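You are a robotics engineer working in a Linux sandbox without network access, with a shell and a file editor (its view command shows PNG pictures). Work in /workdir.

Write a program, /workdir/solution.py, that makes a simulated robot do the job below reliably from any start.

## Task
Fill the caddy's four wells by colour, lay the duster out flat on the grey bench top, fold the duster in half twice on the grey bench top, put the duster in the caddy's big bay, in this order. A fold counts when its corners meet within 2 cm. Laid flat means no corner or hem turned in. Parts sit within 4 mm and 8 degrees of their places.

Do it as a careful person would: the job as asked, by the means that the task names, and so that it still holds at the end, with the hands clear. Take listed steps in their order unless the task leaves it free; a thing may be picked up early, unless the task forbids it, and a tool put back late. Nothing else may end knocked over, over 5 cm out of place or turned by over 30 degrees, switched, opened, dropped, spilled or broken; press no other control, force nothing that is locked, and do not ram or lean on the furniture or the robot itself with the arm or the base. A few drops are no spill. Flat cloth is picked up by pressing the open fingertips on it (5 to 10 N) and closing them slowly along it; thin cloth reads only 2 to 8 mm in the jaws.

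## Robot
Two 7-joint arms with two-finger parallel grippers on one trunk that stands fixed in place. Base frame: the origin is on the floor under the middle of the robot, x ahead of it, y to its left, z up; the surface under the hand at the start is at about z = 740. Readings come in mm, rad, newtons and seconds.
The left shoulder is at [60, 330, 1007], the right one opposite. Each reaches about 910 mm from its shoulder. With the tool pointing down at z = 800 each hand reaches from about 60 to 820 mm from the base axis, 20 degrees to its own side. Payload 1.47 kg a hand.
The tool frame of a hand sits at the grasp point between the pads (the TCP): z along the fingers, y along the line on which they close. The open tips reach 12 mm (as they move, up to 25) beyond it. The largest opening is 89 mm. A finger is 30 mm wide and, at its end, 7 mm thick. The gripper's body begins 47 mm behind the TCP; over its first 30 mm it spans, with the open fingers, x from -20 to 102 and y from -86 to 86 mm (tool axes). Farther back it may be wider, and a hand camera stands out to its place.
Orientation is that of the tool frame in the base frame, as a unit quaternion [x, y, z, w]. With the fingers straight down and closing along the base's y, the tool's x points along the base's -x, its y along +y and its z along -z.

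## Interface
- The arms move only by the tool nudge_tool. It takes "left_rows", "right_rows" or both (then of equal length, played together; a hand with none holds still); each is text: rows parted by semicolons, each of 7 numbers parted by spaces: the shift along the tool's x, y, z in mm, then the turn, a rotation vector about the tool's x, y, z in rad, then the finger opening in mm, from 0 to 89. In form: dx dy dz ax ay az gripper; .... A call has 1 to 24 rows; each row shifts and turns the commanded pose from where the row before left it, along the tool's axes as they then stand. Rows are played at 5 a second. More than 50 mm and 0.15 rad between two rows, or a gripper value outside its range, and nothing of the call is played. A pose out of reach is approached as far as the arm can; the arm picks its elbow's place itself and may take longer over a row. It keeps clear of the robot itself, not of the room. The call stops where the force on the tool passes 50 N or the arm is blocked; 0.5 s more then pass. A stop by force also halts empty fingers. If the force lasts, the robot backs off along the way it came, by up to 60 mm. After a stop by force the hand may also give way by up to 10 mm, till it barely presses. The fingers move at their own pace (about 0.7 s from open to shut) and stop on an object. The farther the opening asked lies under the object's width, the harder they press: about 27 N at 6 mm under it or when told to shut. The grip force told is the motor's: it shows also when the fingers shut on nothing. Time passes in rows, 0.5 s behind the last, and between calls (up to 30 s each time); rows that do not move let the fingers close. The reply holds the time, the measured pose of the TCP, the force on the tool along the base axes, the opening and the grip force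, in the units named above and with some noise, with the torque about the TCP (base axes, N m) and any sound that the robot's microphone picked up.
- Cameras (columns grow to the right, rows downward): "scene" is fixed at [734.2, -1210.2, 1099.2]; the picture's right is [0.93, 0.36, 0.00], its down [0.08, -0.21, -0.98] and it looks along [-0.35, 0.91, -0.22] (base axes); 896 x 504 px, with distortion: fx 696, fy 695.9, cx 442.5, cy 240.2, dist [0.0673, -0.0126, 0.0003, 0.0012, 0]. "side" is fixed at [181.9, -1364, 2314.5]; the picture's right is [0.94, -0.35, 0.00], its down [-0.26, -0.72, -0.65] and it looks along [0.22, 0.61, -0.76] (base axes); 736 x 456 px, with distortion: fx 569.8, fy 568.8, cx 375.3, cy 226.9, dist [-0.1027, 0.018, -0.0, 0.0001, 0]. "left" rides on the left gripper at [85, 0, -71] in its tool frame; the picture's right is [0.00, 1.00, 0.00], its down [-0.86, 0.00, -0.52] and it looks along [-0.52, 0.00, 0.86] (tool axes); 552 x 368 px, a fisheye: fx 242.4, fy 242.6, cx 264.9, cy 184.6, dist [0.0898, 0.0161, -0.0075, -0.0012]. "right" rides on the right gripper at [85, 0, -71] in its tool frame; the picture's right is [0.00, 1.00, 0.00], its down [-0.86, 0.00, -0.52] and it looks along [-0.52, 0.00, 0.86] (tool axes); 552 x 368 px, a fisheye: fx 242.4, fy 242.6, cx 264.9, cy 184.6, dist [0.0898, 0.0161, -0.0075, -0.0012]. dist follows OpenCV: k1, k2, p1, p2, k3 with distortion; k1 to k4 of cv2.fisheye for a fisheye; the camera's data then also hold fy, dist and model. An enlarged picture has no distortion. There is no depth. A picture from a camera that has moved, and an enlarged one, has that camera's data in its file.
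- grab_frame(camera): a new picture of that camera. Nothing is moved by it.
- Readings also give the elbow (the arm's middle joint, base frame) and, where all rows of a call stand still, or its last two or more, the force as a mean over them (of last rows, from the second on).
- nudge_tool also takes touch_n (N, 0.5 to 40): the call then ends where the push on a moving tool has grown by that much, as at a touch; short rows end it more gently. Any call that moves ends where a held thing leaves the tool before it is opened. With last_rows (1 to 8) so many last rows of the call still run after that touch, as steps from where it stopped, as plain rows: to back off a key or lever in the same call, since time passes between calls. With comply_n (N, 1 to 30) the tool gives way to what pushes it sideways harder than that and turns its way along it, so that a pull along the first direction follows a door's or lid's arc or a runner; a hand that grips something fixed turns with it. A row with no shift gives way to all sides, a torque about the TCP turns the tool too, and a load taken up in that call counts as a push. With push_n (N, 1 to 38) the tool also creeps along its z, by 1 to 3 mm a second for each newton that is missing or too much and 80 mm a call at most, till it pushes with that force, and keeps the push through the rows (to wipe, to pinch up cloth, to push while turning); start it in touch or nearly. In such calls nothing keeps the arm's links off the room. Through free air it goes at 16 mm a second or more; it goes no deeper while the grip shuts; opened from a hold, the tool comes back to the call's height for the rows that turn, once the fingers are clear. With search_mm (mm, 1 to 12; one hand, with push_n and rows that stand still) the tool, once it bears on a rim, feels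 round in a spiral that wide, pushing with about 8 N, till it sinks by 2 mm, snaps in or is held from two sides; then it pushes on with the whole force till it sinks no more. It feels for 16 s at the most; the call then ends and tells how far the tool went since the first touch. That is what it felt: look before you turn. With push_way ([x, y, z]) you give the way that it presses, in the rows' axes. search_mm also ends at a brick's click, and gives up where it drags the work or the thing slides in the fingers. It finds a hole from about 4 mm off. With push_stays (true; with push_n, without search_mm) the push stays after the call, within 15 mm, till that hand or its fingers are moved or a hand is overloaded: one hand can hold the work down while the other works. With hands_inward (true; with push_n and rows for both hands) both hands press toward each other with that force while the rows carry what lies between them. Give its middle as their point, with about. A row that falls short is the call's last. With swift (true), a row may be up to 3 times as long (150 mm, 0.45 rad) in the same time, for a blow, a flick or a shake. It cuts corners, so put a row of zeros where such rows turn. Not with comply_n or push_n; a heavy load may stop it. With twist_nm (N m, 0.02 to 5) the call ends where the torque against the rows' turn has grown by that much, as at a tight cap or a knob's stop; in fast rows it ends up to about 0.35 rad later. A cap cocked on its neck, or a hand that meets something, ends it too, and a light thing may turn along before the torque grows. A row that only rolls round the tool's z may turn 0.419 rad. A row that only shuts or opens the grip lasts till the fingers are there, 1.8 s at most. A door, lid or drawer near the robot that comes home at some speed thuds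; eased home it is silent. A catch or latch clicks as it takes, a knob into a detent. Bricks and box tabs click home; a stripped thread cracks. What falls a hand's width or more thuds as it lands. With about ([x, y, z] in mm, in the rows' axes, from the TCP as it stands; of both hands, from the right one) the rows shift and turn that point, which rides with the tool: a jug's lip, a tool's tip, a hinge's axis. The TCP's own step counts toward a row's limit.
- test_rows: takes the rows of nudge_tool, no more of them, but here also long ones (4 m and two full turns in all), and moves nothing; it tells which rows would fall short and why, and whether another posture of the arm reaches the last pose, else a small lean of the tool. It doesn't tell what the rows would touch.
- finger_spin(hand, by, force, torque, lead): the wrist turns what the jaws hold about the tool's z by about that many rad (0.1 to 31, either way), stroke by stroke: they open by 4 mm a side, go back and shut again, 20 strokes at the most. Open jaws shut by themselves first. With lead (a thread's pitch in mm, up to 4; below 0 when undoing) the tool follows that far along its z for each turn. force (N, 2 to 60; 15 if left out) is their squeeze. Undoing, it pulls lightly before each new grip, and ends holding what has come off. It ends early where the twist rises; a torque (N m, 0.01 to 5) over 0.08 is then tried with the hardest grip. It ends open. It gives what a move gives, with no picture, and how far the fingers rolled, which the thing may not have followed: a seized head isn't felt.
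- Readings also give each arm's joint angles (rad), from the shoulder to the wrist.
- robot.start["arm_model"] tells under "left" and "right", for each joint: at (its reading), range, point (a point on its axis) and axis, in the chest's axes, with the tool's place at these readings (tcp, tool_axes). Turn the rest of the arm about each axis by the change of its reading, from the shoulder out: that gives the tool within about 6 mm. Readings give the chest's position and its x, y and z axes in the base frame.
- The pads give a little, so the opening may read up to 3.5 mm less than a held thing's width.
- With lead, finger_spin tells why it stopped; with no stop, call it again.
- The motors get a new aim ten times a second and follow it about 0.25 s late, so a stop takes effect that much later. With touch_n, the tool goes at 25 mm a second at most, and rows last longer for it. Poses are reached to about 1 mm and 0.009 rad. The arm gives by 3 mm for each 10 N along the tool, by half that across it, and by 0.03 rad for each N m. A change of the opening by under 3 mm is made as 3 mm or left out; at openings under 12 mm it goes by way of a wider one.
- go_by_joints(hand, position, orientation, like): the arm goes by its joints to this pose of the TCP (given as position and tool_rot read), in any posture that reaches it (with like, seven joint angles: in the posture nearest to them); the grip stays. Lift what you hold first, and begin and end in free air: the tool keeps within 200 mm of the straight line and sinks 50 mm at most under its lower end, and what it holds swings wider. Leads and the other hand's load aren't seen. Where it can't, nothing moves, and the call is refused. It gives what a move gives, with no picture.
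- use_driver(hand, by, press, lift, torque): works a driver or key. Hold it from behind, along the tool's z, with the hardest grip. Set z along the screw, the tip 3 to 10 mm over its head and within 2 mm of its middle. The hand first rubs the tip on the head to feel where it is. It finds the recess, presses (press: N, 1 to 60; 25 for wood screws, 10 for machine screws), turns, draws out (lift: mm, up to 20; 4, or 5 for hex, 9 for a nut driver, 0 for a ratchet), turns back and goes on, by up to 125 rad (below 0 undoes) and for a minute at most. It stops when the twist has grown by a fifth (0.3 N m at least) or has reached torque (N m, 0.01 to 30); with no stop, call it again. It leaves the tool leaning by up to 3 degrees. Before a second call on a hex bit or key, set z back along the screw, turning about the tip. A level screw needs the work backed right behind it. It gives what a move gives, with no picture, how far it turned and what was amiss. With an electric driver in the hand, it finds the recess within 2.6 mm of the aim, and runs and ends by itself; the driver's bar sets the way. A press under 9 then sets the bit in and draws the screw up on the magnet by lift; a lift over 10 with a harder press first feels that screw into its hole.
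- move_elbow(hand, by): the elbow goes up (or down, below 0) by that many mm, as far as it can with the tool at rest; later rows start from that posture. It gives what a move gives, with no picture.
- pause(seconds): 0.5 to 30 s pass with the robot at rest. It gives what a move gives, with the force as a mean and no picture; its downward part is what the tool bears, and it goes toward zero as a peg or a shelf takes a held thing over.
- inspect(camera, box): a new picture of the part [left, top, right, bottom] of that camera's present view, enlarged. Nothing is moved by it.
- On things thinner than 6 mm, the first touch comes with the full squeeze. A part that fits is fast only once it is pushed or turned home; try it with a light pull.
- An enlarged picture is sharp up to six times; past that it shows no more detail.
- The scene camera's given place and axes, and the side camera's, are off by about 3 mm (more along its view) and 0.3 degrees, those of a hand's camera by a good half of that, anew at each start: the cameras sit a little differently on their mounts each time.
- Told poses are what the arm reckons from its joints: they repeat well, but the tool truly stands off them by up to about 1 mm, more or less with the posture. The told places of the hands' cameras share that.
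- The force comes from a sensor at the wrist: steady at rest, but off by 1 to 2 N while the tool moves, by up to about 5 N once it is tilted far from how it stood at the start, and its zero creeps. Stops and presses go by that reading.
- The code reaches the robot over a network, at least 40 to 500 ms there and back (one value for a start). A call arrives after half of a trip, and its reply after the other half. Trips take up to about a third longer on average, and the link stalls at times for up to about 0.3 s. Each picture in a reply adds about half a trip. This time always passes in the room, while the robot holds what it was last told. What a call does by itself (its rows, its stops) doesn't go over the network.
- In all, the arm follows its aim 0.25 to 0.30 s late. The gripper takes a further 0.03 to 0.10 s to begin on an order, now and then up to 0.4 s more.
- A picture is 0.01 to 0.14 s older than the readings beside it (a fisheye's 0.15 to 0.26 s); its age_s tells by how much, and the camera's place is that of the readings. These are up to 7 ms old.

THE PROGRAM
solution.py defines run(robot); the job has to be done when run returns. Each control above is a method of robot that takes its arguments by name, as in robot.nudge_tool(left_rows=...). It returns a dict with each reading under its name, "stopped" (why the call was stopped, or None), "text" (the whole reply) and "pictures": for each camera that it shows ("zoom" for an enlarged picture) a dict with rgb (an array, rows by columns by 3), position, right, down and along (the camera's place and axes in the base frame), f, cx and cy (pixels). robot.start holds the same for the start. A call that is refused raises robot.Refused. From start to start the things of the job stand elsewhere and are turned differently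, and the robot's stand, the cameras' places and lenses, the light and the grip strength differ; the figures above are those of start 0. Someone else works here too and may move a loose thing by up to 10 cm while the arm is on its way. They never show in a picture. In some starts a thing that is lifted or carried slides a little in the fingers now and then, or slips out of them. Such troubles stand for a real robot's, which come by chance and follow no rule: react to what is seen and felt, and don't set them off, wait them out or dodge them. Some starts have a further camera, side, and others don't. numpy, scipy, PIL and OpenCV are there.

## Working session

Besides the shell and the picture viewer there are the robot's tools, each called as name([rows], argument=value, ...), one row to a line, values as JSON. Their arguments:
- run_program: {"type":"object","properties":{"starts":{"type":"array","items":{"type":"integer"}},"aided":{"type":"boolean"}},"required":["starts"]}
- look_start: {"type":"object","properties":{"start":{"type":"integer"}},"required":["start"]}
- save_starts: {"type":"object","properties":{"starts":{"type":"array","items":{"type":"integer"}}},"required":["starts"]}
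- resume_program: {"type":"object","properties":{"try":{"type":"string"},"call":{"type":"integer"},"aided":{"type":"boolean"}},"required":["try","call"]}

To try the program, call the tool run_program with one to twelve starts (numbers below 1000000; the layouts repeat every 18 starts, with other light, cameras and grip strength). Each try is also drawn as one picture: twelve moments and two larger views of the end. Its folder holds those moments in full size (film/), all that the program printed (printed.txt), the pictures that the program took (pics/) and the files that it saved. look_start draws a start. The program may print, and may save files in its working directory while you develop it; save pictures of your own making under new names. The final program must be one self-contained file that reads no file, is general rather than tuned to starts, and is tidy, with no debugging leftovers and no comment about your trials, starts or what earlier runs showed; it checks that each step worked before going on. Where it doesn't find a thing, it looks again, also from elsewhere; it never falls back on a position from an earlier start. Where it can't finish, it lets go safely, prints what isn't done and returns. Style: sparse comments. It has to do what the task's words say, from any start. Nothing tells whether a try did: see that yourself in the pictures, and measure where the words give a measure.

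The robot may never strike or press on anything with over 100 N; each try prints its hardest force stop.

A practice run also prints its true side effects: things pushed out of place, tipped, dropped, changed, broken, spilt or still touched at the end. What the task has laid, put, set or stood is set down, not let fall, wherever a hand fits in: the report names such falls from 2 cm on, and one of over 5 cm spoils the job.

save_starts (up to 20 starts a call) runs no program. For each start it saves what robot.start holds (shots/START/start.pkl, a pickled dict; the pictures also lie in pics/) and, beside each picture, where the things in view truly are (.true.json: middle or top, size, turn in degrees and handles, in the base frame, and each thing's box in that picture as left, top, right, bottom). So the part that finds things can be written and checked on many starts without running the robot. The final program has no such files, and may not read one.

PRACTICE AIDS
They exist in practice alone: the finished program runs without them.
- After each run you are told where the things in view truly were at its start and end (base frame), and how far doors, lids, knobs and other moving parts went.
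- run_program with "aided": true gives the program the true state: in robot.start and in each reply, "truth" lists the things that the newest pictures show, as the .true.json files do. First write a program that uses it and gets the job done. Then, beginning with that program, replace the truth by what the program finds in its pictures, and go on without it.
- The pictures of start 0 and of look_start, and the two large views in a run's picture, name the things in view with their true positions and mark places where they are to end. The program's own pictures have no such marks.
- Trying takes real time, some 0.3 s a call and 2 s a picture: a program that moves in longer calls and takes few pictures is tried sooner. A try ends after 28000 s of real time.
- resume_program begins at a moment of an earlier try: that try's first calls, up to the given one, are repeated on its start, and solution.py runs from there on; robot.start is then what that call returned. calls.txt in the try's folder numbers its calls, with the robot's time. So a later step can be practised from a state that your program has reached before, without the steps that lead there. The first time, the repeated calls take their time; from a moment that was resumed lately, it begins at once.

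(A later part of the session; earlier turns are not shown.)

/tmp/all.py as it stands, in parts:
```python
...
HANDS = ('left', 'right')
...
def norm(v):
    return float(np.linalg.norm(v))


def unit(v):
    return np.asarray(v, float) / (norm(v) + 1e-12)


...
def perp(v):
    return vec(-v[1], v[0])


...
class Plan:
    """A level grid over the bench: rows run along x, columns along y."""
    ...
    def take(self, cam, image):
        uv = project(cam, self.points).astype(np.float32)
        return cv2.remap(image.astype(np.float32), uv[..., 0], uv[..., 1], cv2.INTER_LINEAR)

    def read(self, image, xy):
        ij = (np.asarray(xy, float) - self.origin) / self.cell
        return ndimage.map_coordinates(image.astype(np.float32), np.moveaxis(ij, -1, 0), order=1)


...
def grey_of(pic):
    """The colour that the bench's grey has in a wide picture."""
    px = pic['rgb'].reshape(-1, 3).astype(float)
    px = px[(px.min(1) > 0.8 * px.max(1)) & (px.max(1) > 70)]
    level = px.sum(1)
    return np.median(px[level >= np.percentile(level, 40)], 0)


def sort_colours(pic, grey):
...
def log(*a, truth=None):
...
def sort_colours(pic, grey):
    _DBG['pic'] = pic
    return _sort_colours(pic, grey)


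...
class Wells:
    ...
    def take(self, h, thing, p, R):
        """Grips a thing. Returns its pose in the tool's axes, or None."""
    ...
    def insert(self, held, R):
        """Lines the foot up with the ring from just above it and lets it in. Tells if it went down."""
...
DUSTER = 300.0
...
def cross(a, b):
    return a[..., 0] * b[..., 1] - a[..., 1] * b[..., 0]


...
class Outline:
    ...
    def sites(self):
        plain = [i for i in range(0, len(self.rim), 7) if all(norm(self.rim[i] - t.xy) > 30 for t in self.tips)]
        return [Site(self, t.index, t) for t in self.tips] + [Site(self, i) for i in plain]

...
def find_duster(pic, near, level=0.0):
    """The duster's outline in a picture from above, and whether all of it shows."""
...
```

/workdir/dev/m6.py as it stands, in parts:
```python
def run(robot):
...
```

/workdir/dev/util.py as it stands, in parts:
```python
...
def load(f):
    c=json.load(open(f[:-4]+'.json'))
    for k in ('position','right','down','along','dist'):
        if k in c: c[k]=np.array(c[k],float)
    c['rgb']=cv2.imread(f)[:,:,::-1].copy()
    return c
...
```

```bash
cd /workdir; for s in 0 3 10 13; do echo == $s; cut -c1-250 runs/023_start$s/log.txt; done; python3 dev/rows.py 250 7 'xxx' runs/023_start*
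```

```text
== 0
[5 10s 18w] >> unfurl
[7 16s 31w] touch left [453.8  79.9] -61.6 0 1.50
[8 19s 54w] pinched (0.00)
[12 25s 76w] >> end
== 3
[5 8s 17w] >> unfurl
[7 14s 36w] touch left [554.8 227.5] 30.6 0 0.50
[8 22s 103w] pinched (7.20)
[12 32s 167w] view right (225.2 -311.0 1253.9) (0.30 0.44 -0.61 1.54 1.38 1.85 -2.03)
[14 35s 181w] view right (-65.0 -412.9 1264.2) (0.54 -0.70 -0.13 2.67 1.61 0.39 -1.84)
[16 37s 195w] view right (-104.0 -188.0 1211.0) (-0.47 -0.83 1.42 2.02 2.68 -0.56 -1.70)
[16 37s 195w] tip [ 599.     2.5 1063. ] | TRUE 597,-4,1054 613,32,1119 588,53,1326 609,91,1247 0.09
[19 42s 221w] reach | TRUE 597,-4,1055 613,33,1119 588,53,1326 609,91,1247 0.09
[20 44s 229w] pinched (2.00) [  31.6  -12.5 -245. ] 55 (102.1 -229.1 1283.9) (-1.47 -0.30 1.78 2.15 2.39 1.00 -2.31) | TRUE 601,-5,1054 612,36,1119 588,53,1326 608,93,1248 0.09
[25 52s 284w] view left (230.2 370.0 1247.9) (-0.19 0.45 -0.15 1.44 1.19 1.86 -2.02)
[27 54s 301w] view left (-102.1 312.0 1256.0) (-0.09 -0.76 0.06 2.70 1.51 0.88 -1.80)
[29 57s 316w] view left (-69.1 278.0 1270.0) (-0.02 -0.52 1.22 2.38 2.00 -0.71 -1.11)
[29 57s 316w] tip [ 648.3   11.  1043.4] | TRUE 552,-2,1336 579,64,1134 637,37,1036 556,-1,1170 0.08
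[29 57s 316w] side 73.5 -100 80.6 296.6 40.8
[32 64s 353w] reach | TRUE 552,-1,1336 579,64,1135 637,37,1036 557,-2,1169 0.08
[33 66s 361w] pinched (2.40) [  37.    33.6 -216. ] -100 (248.1 357.9 1236.0) (-0.26 0.53 0.39 1.31 1.02 1.54 -1.80) | TRUE 552,-1,1336 581,67,1135 627,36,1036 556,-5,1170 0.08
[36 76s 416w] taut 104.3 311.7 True 2.40 2.00
[37 76s 418w] hang2 | TRUE 549,-112,1128 541,63,922 570,278,1017 560,132,1024 0.13
[43 91s 481w] straighten right (61.9 -88.0 1179.9) [ -85.8 -293.5 1264. ] (-1.44 -1.08 0.69 2.37 0.86 1.53 -0.97)
[45 93s 486w] >> end
== 10
[5 8s 17w] >> unfurl
[7 14s 32w] touch left [558.1 127.1] -47.6 0 1.60
[8 20s 72w] pinched (0.00)
[12 26s 95w] >> end
== 13
[5 9s 18w] >> unfurl
[7 15s 33w] touch left [727.6  65.4] -23.4 3 1.30
[8 23s 88w] pinched (4.30)
[12 32s 150w] view right (216.9 -302.1 1258.1) (0.35 0.41 -0.56 1.57 1.39 1.76 -2.01)
[14 34s 162w] view right (-39.1 -408.0 1277.0) (0.63 -0.61 -0.08 2.59 1.82 0.29 -1.97)
[16 38s 193w] view right (-56.1 -179.1 1235.1) (-0.64 -0.65 1.74 1.89 2.34 -0.73 -1.39)
[16 38s 193w] tip [ 597.3  134.  1006.7] | TRUE 587,140,993 601,-20,1117 574,55,1315 520,102,1113 0.12
[19 43s 247w] reach | TRUE 589,144,993 595,-19,1116 574,54,1315 524,104,1112 0.12
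[20 45s 269w] pinched (1.60) [  31.    60.9 -301.3] 55 (208.9 -126.9 1166.0) (-2.05 -0.88 2.29 1.79 -0.41 -1.23 0.82) | TRUE 606,129,992 592,-18,1116 574,55,1315 526,101,1112 0.11
[21 45s 296w]    ! nudge_tool right hand out of reach, approached as far as the arm can: row 10 (row 10: the arm is stretched; short by 29.0 mm and 0.087 rad)
[25 53s 334w] view left (233.1 400.0 1238.8) (-0.39 0.50 0.03 1.36 1.11 1.89 -2.00)
[27 56s 348w] view left (-81.9 261.1 1260.1) (-0.41 -0.73 0.12 2.68 1.48 1.15 -1.86)
[29 58s 363w] view left (-210.8 208.1 1018.0) (-0.26 -1.61 1.13 2.79 1.21 0.50 -0.04)
[29 58s 363w] tip [586.   61.  998.5] | TRUE 561,7,1235 595,25,1072 598,69,977 572,-21,1133 0.12
[29 58s 363w] side 82.8 -10 129.5 341.5 35.5
[32 62s 384w] reach | TRUE 561,7,1235 595,26,1072 598,68,977 572,-20,1133 0.11
[33 64s 392w] pinched (0.00) [ -60.     1.7 -212. ] -10 (-90.8 159.8 1199.0) (-0.63 -0.93 1.17 2.40 1.56 0.15 -0.73) | TRUE 561,7,1235 596,26,1072 605,65,978 565,-5,1127 0.11
[37 70s 427w] view left (240.0 384.9 1237.9) (-0.24 0.51 -0.19 1.35 1.19 1.95 -2.03)
[39 72s 442w] view left (-93.9 305.0 1260.0) (-0.18 -0.73 -0.04 2.69 1.41 1.00 -1.84)
[41 75s 455w] view left (-215.1 222.0 1044.0) (-0.21 -1.52 1.11 2.80 1.10 0.42 0.02)
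[41 75s 455w] tip [590.   48.2 991.6] | TRUE 561,7,1235 595,24,1072 600,68,977 571,-19,1132 0.12
[41 75s 455w] side 73.0 -10 128.4 348.4 49.4
[44 79s 478w] reach | TRUE 561,7,1235 596,26,1072 600,67,977 570,-18,1132 0.11
[45 80s 486w] pinched (2.30) [ -47.8   -8.8 -220. ] -10 (-45.3 211.1 1259.0) (-0.53 -0.60 1.22 2.40 1.25 -0.18 -0.56) | TRUE 561,7,1235 596,26,1072 600,72,977 572,12,1127 0.1
[46 80s 492w]    ! nudge_tool right hand out of reach, approached as far as the arm can: row 1 (row 1: the arm is stretched; short by 10.0 mm and 0.07 rad)
[48 88s 534w] taut 94.6 236.8 True 2.30 2.00
[49 88s 536w] hang2 | TRUE 559,8,1233 592,27,1066 579,124,969 544,116,1110 0.13
[51 92s 577w]    ! nudge_tool right hand out of reach, approached as far as the arm can: row 13 (row 13: the arm is stretched; short by 6.0 mm and 0.0 rad)
[54 97s 589w]    ! nudge_tool right hand out of reach, approached as far as the arm can: row 2 (row 2: the arm is stretched; short by 10.0 mm and 0.105 rad)
[55 102s 593w] straighten right (157.1 -183.9 1247.9) [ -88.3 -293.5 1262.5] (-1.91 -0.72 0.96 2.02 -2.29 -1.43 2.04)
[59 109s 605w] >> endTraceback (most recent call last):
  File "/workdir/dev/rows.py", line 9, in <module>
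    elif cur and '] pinched' in l: info[cur][1]+=' '.join('%.1f'%float(v) for v in re.search(r'\((.*)\)',l)[1].split())+' '
                                                 ~~~~~~~~^^^^^^^^^^^^^^^^^^^^^^^^^^^^^^^^^^^^^^^^^^^^^^^^^^^^^^^^^^^^^^
  File "/workdir/dev/rows.py", line 9, in <genexpr>
    elif cur and '] pinched' in l: info[cur][1]+=' '.join('%.1f'%float(v) for v in re.search(r'\((.*)\)',l)[1].split())+' '
                                                                 ~~~~~^^^
ValueError: could not convert string to float: '1.60)'
```

View /workdir/v/a.png

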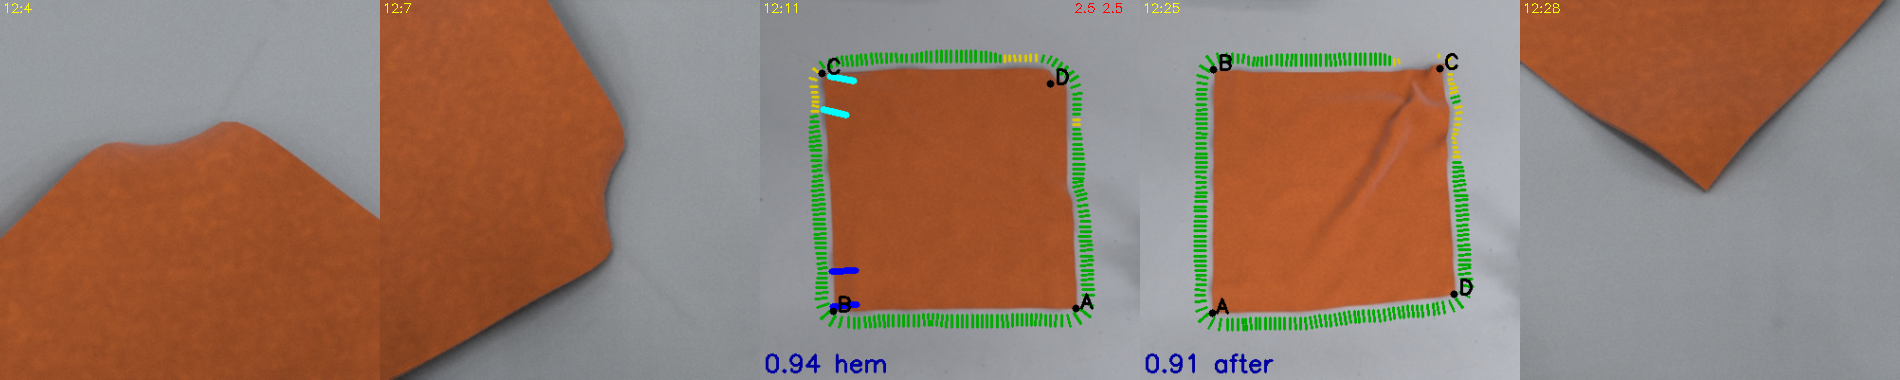

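```bash
cd /workdir; sed -i "s/re.search(r'\\\\((.\*)\\\\)',l)/re.search(r'\\\\((.*?)\\\\)',l)/" dev/rows.py; grep -n "pinched" dev/rows.py; python3 dev/rows.py 330 6 'xxx' runs/023_start3 runs/023_start13
```

```text
9:        elif cur and '] pinched' in l: info[cur][1]+=' '.join('%.1f'%float(v) for v in re.search(r'\((.*?)\)',l)[1].split())+' '
```

View /workdir/v/a.png

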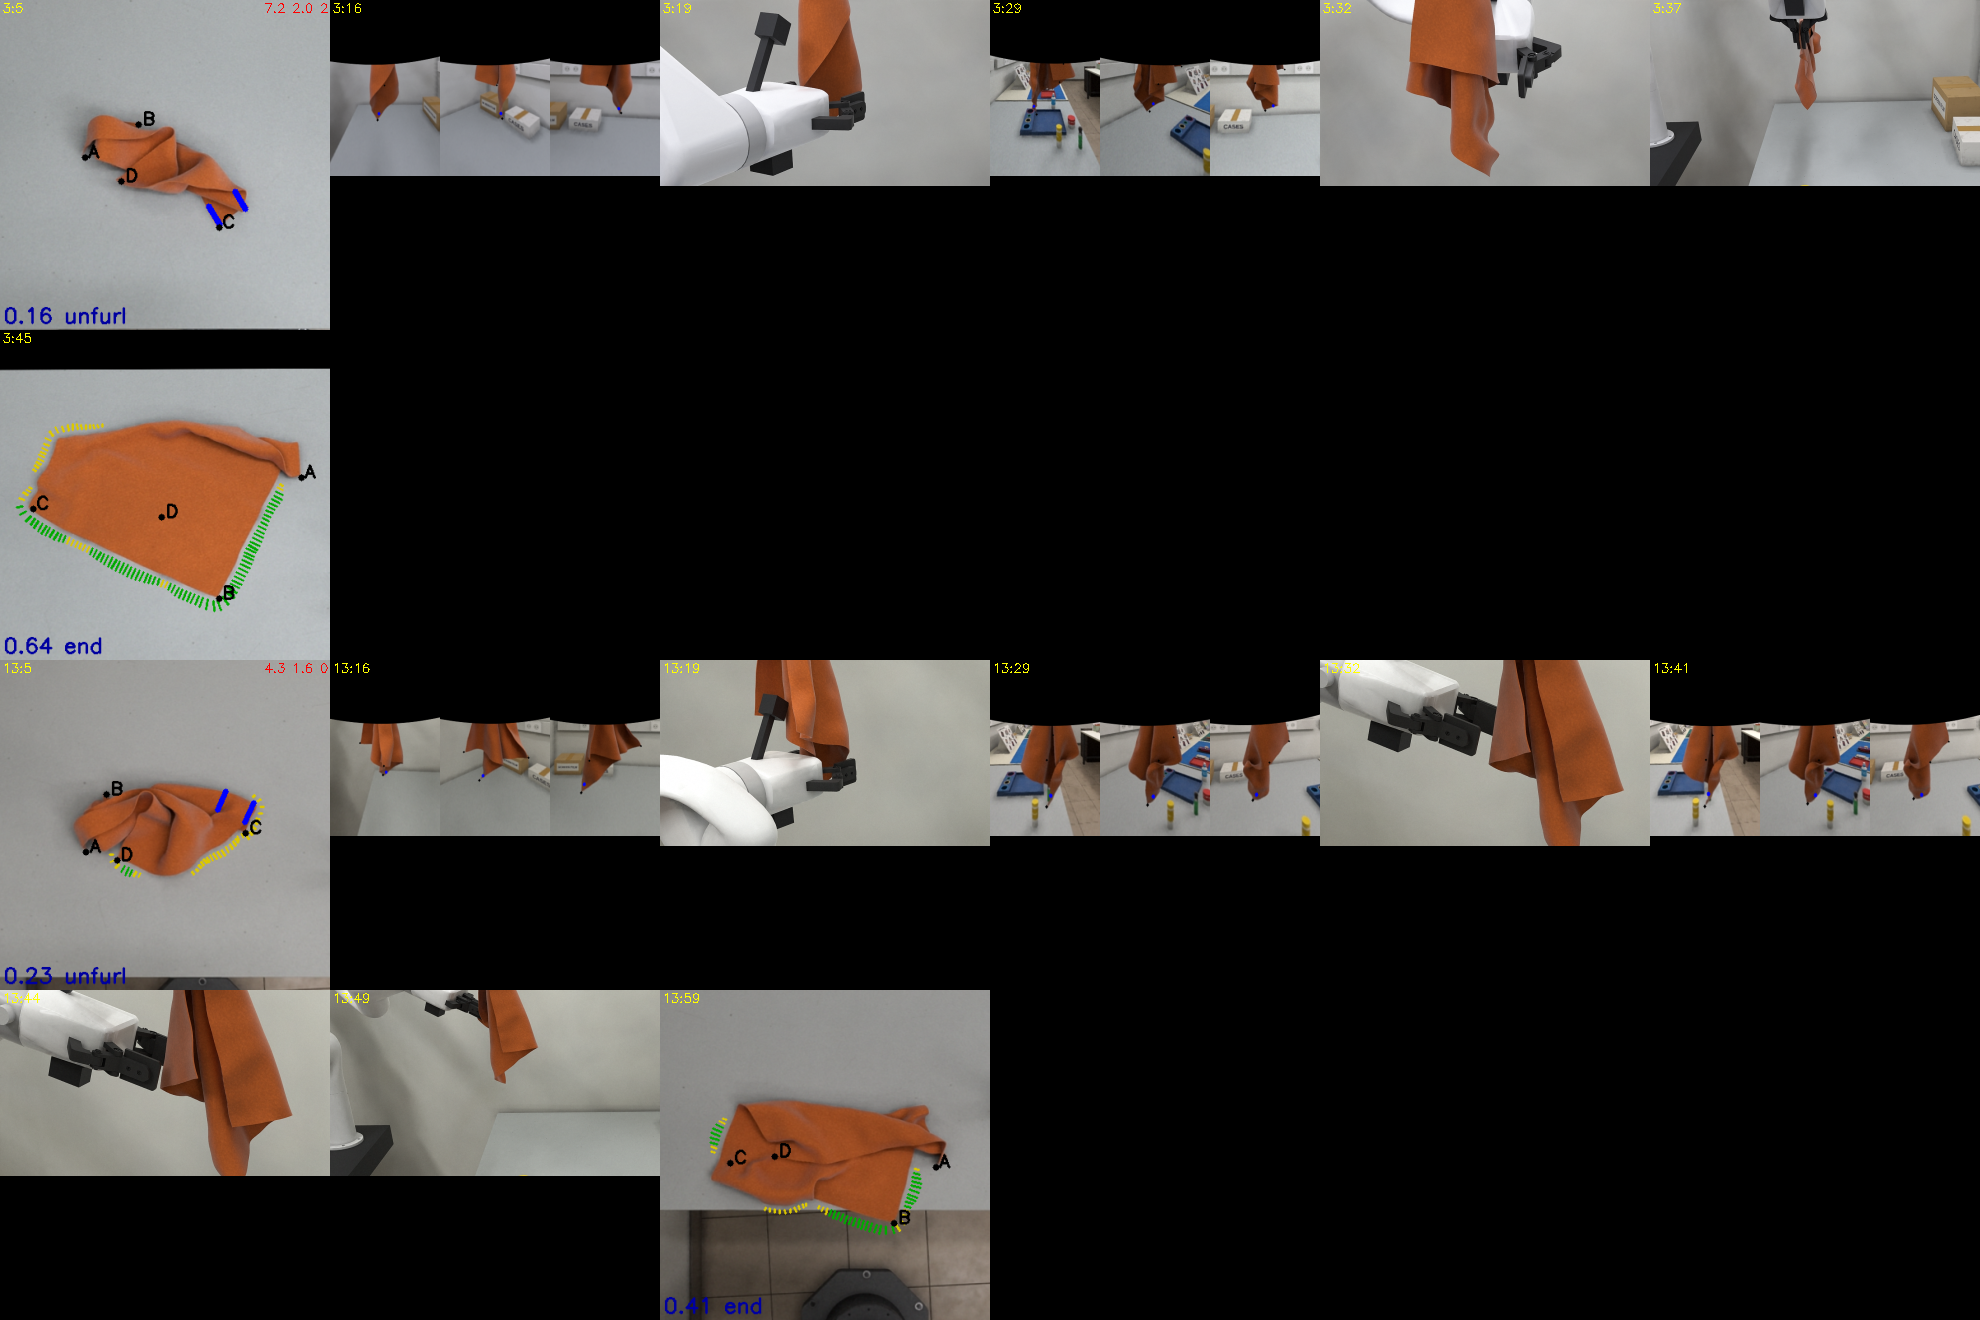

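```bash
cd /workdir; python3 - <<'EOF'
import cv2,glob,numpy as np
ims=[]
for s in (0,10):
    for f in sorted(glob.glob(f'runs/023_start{s}/v*.png')):
        a=cv2.imread(f); ims.append(a[60:340,60:340])
r1=np.hstack(ims)
fs=sorted(glob.glob('runs/023_start13/film/*'))
print(fs)
r2=np.hstack([cv2.resize(cv2.imread(f),(560,315)) for f in fs[4:6]])
r3=np.hstack([cv2.resize(cv2.imread(f),(560,315)) for f in fs[6:8]])
cv2.imwrite('v/a.png',np.vstack([r1,r2,r3]))
EOF
sed -n 19,24p runs/023_start13/calls.txt | cut -c1-200
```

```text
['runs/023_start13/film/00_0s.png', 'runs/023_start13/film/01_7s.png', 'runs/023_start13/film/02_13s.png', 'runs/023_start13/film/03_28s.png', 'runs/023_start13/film/04_41s.png', 'runs/023_start13/film/05_48s.png', 'runs/023_start13/film/06_59s.png', 'runs/023_start13/film/07_65s.png', 'runs/023_start13/film/08_79s.png', 'runs/023_start13/film/09_92s.png', 'runs/023_start13/film/10_97s.png', 'runs/023_start13/film/11_109s.png']
19 43.2 s inspect
20 45.2 s nudge_tool
21 48.1 s nudge_tool
22 49.5 s nudge_tool
23 50.7 s nudge_tool
24 53.3 s nudge_tool
```

View /workdir/v/a.png

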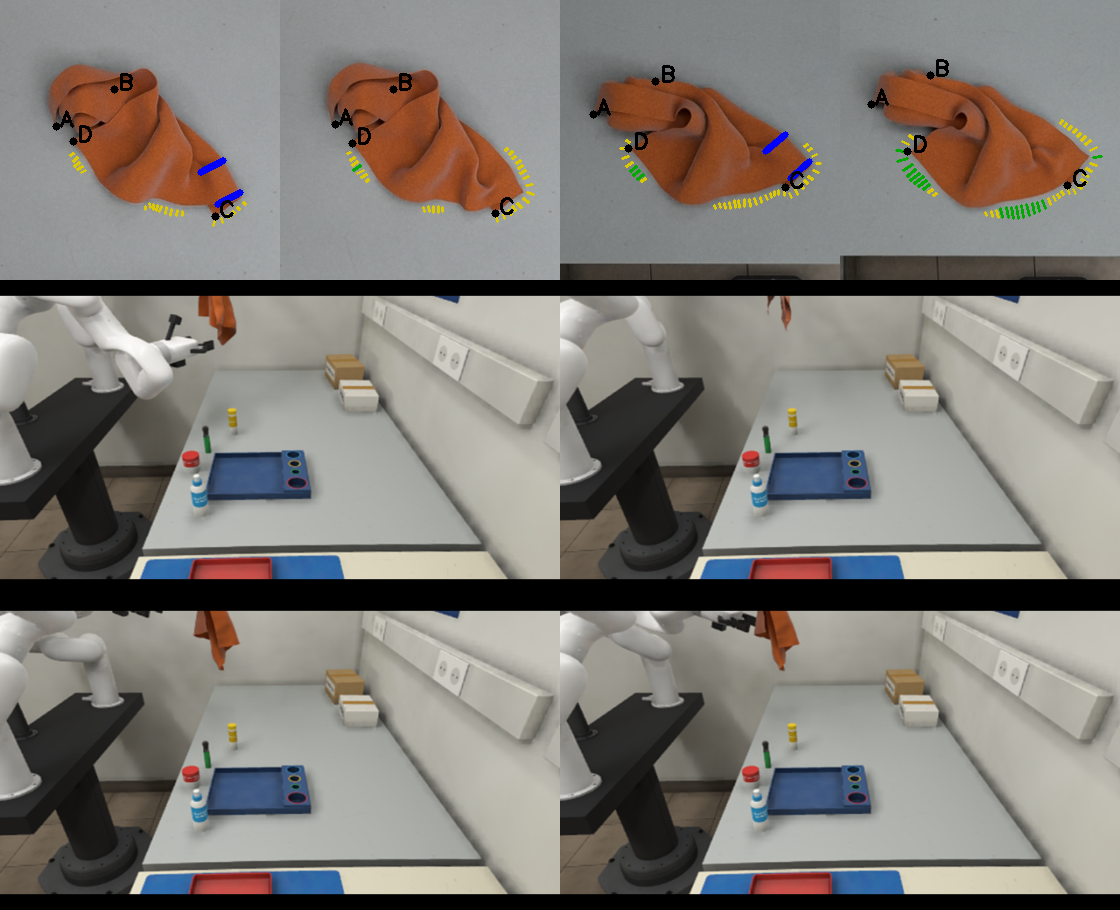

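```bash
cd /workdir/dev; cat t6.py m2.py util.py; ls ../runs | tr '\n' ' ' | cut -c1-1500; grep -n "def \|^class " c_wells.py b_see.py
```

```text
import sys; sys.path.insert(0,'/workdir'); sys.path.insert(0,'/workdir/dev')
import os,shutil; shutil.rmtree('/tmp/t6start0',ignore_errors=True); os.makedirs('/tmp/t6start0',exist_ok=True); os.chdir('/tmp/t6start0'); open('log.txt','w')
import solution as S, util, pickle, numpy as np, time, json
class R: pass
for a in sys.argv[1:]:
    run,s=a.split(':'); s=int(s)
    r=R(); r.start=pickle.load(open('/workdir/shots/%d/start.pkl'%(s%18),'rb'))
    rig=S.Rig(r); S._DBG['rig']=rig; S._DBG['n']=0; S._DBG['truth']=util.truth(s%18)
    d=S.Duster(rig,S.fake_bench(rig))
    for l in open('/workdir/runs/%s_start%d/pics.txt'%(run,s)):
        j=json.loads(l)
        if j['cam']!='left': continue
        pic=S.sort_colours(util.load('/workdir/runs/%s_start%d/'%(run,s)+j['file']),rig.grey[j['cam']])
        t=[t for t in j['truth'] if t['name']=='duster'][0]; S._DBG['truth']['duster']=t
        t0=time.time()
        o,whole=S.find_duster(pic,np.array(t['centre'][:2])); d.outline=o
        S._DBG['n']=j['n']; t1=time.time()
        d.is_flat(); w,holds,body=d.best_pair()
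        if w>0.25: S.show(o,holds,'%s %.2f'%('pair' if body is None else 'hem',w))
        else: d.best_tip()
        print('%.1f/%.1f'%(t1-t0,time.time()-t1),end=' ')


def fake_bench(rig):
    T = _DBG['truth']
    bx, by = T['grey bench top']['top'][:2]
    top = max(T[n]['centre'][1] for n in ('polish jar', 'dust brush', 'swab tube', 'screen spray') if n in T)
    b = Bench(rig)
    b.bay, b.ahead, b.front, b.caddy_side = vec(bx - 147, by - 345), vec(1, 0), bx - 340, max(by - 245, top + 25)
    b.wells = {c: b.bay + (130, y) for c, y in zip(THINGS, (-66.5, -16.5, 24.5, 72.4))}
    return b


def run(robot):
    rig = _DBG['rig'] = Rig(Spy(robot))
    d = Duster(rig, fake_bench(rig))
    d.near = vec(*_DBG['truth']['duster']['centre'][:2])
    for h in HANDS:
        rig.swing(h, *rig.parked(h)[:2])
    log('place', d.place)
    if d.lay_flat():
        for step in (d.fold_first, d.fold_second, d.stow):
            if not step():
                break
            o = d.look()
            log('after', step.__name__, o.share, o.size(), spread_of(), truth='duster')
import json,glob,os,sys,pickle
import numpy as np,cv2
np.set_printoptions(precision=1,suppress=True,linewidth=170)
def load(f):
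    c=json.load(open(f[:-4]+'.json'))
    for k in ('position','right','down','along','dist'):
        if k in c: c[k]=np.array(c[k],float)
    c['rgb']=cv2.imread(f)[:,:,::-1].copy()
    return c
def truth(s):
    th={}
    for f in glob.glob(f'/workdir/shots/{s}/pics/*.true.json'):
        for t in json.load(open(f))['things']: th[t['name']]=t
    return th
002_start0 003_start0 004_start0 005_start0 006_start0 006_start13 006_start16 006_start7 007_start0 007_start11 007_start14 007_start7 008_start0 008_start11 008_start12 008_start13 008_start3 008_start9 009_start9 010_start9 011_start9 012_start9 013_start0 013_start10 013_start11 013_start12 013_start13 013_start15 013_start3 013_start9 014_start0 014_start10 014_start11 014_start12 014_start13 014_start15 014_start3 014_start9 015_start0 015_start10 015_start11 015_start12 015_start13 015_start15 015_start3 015_start9 016_start0 016_start1 016_start10 016_start15 016_start17 016_start2 016_start3 016_start4 016_start5 016_start6 016_start8 016_start9 017_start0 017_start14 017_start15 017_start3 017_start4 017_start6 017_start8 017_start9 018_start0 018_start14 018_start15 018_start3 018_start4 019_start19 019_start20 019_start21 019_start22 019_start23 019_start24 019_start25 019_start26 019_start31 019_start32 019_start34 019_start35 020_start10 021_start12 022_start12 023_start0 023_start10 023_start13 023_start3 
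c_wells.py:5:class Bench:
c_wells.py:8:    def __init__(self, rig):
c_wells.py:13:    def survey(self, xy, h='right'):
c_wells.py:20:    def find_caddy(self, guesses):
c_wells.py:33:    def set_wells(self, rings, middle):
c_wells.py:52:    def shift(self, by):
c_wells.py:56:    def locate(self):
c_wells.py:62:    def review(self):
c_wells.py:81:    def locate_front(self):
c_wells.py:88:    def from_caddy(self, xy):
c_wells.py:93:    def in_bay(self, xy):
c_wells.py:98:    def level(self, xy):
c_wells.py:101:    def resting(self, xy, height):
c_wells.py:104:    def from_walls(self, points):
c_wells.py:108:    def seated(self, colour):
c_wells.py:111:    def room(self, points):
c_wells.py:115:    def holds(self, xy):
c_wells.py:118:    def free_spots(self):
c_wells.py:132:def gripper_points(opening):
c_wells.py:145:class Wells:
c_wells.py:148:    def __init__(self, rig, bench):
c_wells.py:152:    def sight(self, pic):
c_wells.py:159:    def search(self, colour, near):
c_wells.py:168:    def clearance(self, colour, points):
c_wells.py:171:    def can_take(self, h, p, R):
c_wells.py:178:    def grasps(self, h, thing):
c_wells.py:207:    def direct_grasp(self, thing):
c_wells.py:216:    def inspect(self, h, thing, R):
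c_wells.py:236:    def in_hand(self, h, thing):
c_wells.py:239:    def release(self, h, thing):
c_wells.py:245:    def still_there(self, h, thing):
c_wells.py:254:    def take(self, h, thing, p, R):
c_wells.py:272:    def carried(self, h, held):
c_wells.py:276:    def carry(self, h, held, p, R):
c_wells.py:300:    def lower(self, h, held, level):
c_wells.py:302:        def height():
c_wells.py:310:    def regauge(self, held, pic):
c_wells.py:321:    def insert(self, held, R):
c_wells.py:347:    def put(self, held):
c_wells.py:375:    def find_caddy_again(self):
c_wells.py:380:    def set_down(self, h, held):
c_wells.py:385:    def is_seated(self, colour, pic):
c_wells.py:391:    def placings(self, h, thing, p, R, axis, spots):
c_wells.py:409:    def plan_shift(self, thing, spots):
c_wells.py:427:    def roll(self, h, thing):
c_wells.py:446:    def nearer_hand(self, thing):
c_wells.py:449:    def shift(self, colour):
c_wells.py:475:    def step(self, colour):
c_wells.py:496:    def fill(self):
b_see.py:22:class Thing:
b_see.py:25:    def __init__(self, colour, foot, axis=UP):
b_see.py:32:    def moved(self, M, source, target):
b_see.py:35:    def rims(self):
b_see.py:41:    def points(self):
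b_see.py:44:    def gap(self, points):
b_see.py:52:    def window(self, pic, spare):
b_see.py:60:    def draw(self, pic, window):
b_see.py:69:    def likeness(self, pic, window=None):
b_see.py:79:    def pale_shows(self, pic):
b_see.py:86:    def fitted(self, pics, shifts=np.eye(3)[:2], turns=(), pivot=None, steps=(7.0, 1.5)):
b_see.py:93:            def varied(v):
b_see.py:97:            def misfit(v):
b_see.py:107:def finger_mask(pic):
b_see.py:116:def blobs(mask, least):
b_see.py:121:def patches_of(pic, colour, bench):
b_see.py:127:def find_standing(pic, colour, bench, guess=None):
b_see.py:135:def recognise(pic, colour, bench, guess=None):
b_see.py:150:def caddy_candidates(pic):
b_see.py:157:def find_ring(pic, colour, near, within):
b_see.py:165:    def share(image, zone):
b_see.py:181:def find_arc(pic, image, near, radius, facing, within):
b_see.py:194:def find_foot(pic, thing, facing):
b_see.py:202:def bare_bench(pic, plan):
b_see.py:209:def find_front_edge(pic, near):
```

```bash
cd /workdir/dev; cat > ds.py <<'EOF'
import sys; sys.path.insert(0,'/workdir/dev')
exec(open('/tmp/all.py').read())
import util,glob,json,pickle,re,os
from multiprocessing import Pool
class R: pass
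def one(run):
    out=[]
    s=int(run.split('start')[-1])
    if not os.path.exists(run+'/pics.txt') or not os.path.exists(run+'/log.txt'): return out
    shown={int(l.split()[0][1:]):l.split('>> ')[1].strip() for l in open(run+'/log.txt') if '>> ' in l}
    for l in open(run+'/pics.txt'):
        j=json.loads(l)
        if j['n'] not in shown or j['cam'] not in HANDS or not j['truth']: continue
        t=[t for t in j['truth'] if t['name']=='duster']
        if not t: continue
        pic=util.load(run+'/'+j['file'])
        pic=sort_colours(pic,grey_of(pic))
        o,whole=find_duster(pic,np.array(t[0]['centre'][:2]))
        if o is None: continue
        plan=Plan(o.middle,230,1.15,1.0)
        im=np.dstack([plan.take(pic,pic['rgb'][...,c]) for c in (2,1,0)]).astype(np.uint8)[::-1,::-1].copy()
        out.append(dict(name=os.path.basename(run)[:3]+':%d:%d'%(s,j['n']),file=run+'/'+j['file'],centre=t[0]['centre'],corners=np.array(t[0]['own_corners']),tag=shown[j['n']],share=o.share,open=t[0].get('lies_open')))
    return out
if __name__=='__main__':
    with Pool(8) as p: D=sum(p.map(one,sorted(glob.glob('/workdir/runs/01[3-9]_*')+glob.glob('/workdir/runs/02*'))),[])
    pickle.dump(D,open('/tmp/ds.pkl','wb')); print(len(D),np.histogram([d['share'] for d in D],np.arange(0,1.11,.1))[0])
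EOF
nproc; time python3 ds.py
```

```text
2
480 [  0  12 125 116  54  19  11   7  28 108   0]
real	0m36.345s
user	1m6.544s
sys	0m4.014s
```

```bash
cd /workdir/dev; cat > ev.py <<'EOF'
import sys; sys.path.insert(0,'/workdir/dev')
exec(open('/tmp/all.py').read())
import util,pickle
D=[d for d in pickle.load(open('/tmp/ds.pkl','rb')) if 0.36<d['share']<0.88 and not d['tag'].startswith(('fold','stow'))]
def outline(d):
    pic=util.load(d['file']); pic=sort_colours(pic,grey_of(pic))
    o,_=find_duster(pic,np.array(d['centre'][:2])); return o,pic
def tile(d,o,pic,pairs):
    plan=Plan(o.middle,215,2.2,1.0)
    im=np.dstack([plan.take(pic,pic['rgb'][...,c]) for c in (2,1,0)]).astype(np.uint8)[::-1,::-1].copy()
    px=lambda xy:tuple(int(v) for v in (np.array(plan.shape)-1-(np.asarray(xy[:2])-plan.origin)/plan.cell)[::-1])
    for c in d['corners']: cv2.circle(im,px(c),3,(0,0,0),-1)
    for w,a,b,good in pairs[:1]:
        n=-8*perp(unit(b.xy-a.xy))
        cv2.line(im,px(a.xy+n),px(b.xy+n),(0,160,0) if good else (0,0,255),2)
        cv2.putText(im,'%.2f c%.1f/%.1f q%.1f/%.1f'%(w,a.clean,b.clean,a.square,b.square),(2,190),0,0.42,(160,0,0),1)
    cv2.putText(im,d['name']+' %.2f'%o.share,(2,12),0,0.42,(160,0,0),1)
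    return im
def true_hem(d,a,b):
    C=d['corners'][:,:2]
    for i in range(4):
        p,q=C[i],C[(i+1)%4]
        u=unit(q-p)
        for m,e in ((p,u),(q,-u)):
            near=min(norm(a.xy-m),norm(b.xy-m))<22
            if norm(q-p)>270 and max(abs(cross(u,a.xy-p)),abs(cross(u,b.xy-p)))<18: return True
    return False
def pairs_of(o):
    pairs=[]
    for a,b in itertools.permutations(o.sites(),2):
        length,along=norm(b.xy-a.xy),unit(b.xy-a.xy)
        if 170<length<DUSTER+12 and min(a.forth@along,-b.back@along)>0.955:
            w=0.8+0.005*(length-200)+0.4*(a.square+b.square)
            pairs.append((w*((0.25+a.clean)*(0.25+b.clean))**0.6,a,b))
    return sorted(pairs,key=lambda v:-v[0])
if __name__=='__main__':
    T=[]
    for d in D:
        o,pic=outline(d)
        P=[(w,a,b,true_hem(d,a,b)) for w,a,b in pairs_of(o)]
        T.append((P[0][0] if P else 0,tile(d,o,pic,P)))
    T.sort(key=lambda v:-v[0]); T=[t for _,t in T]; print(len(T))
    T+= [T[0]*0]*(-len(T)%10)
    cv2.imwrite('/workdir/v/a.png',np.vstack([np.hstack(T[i:i+10]) for i in range(0,min(len(T),100),10)]))
EOF
time python3 ev.py
```

```text
137
real	0m21.611s
user	0m21.025s
sys	0m1.425s
```

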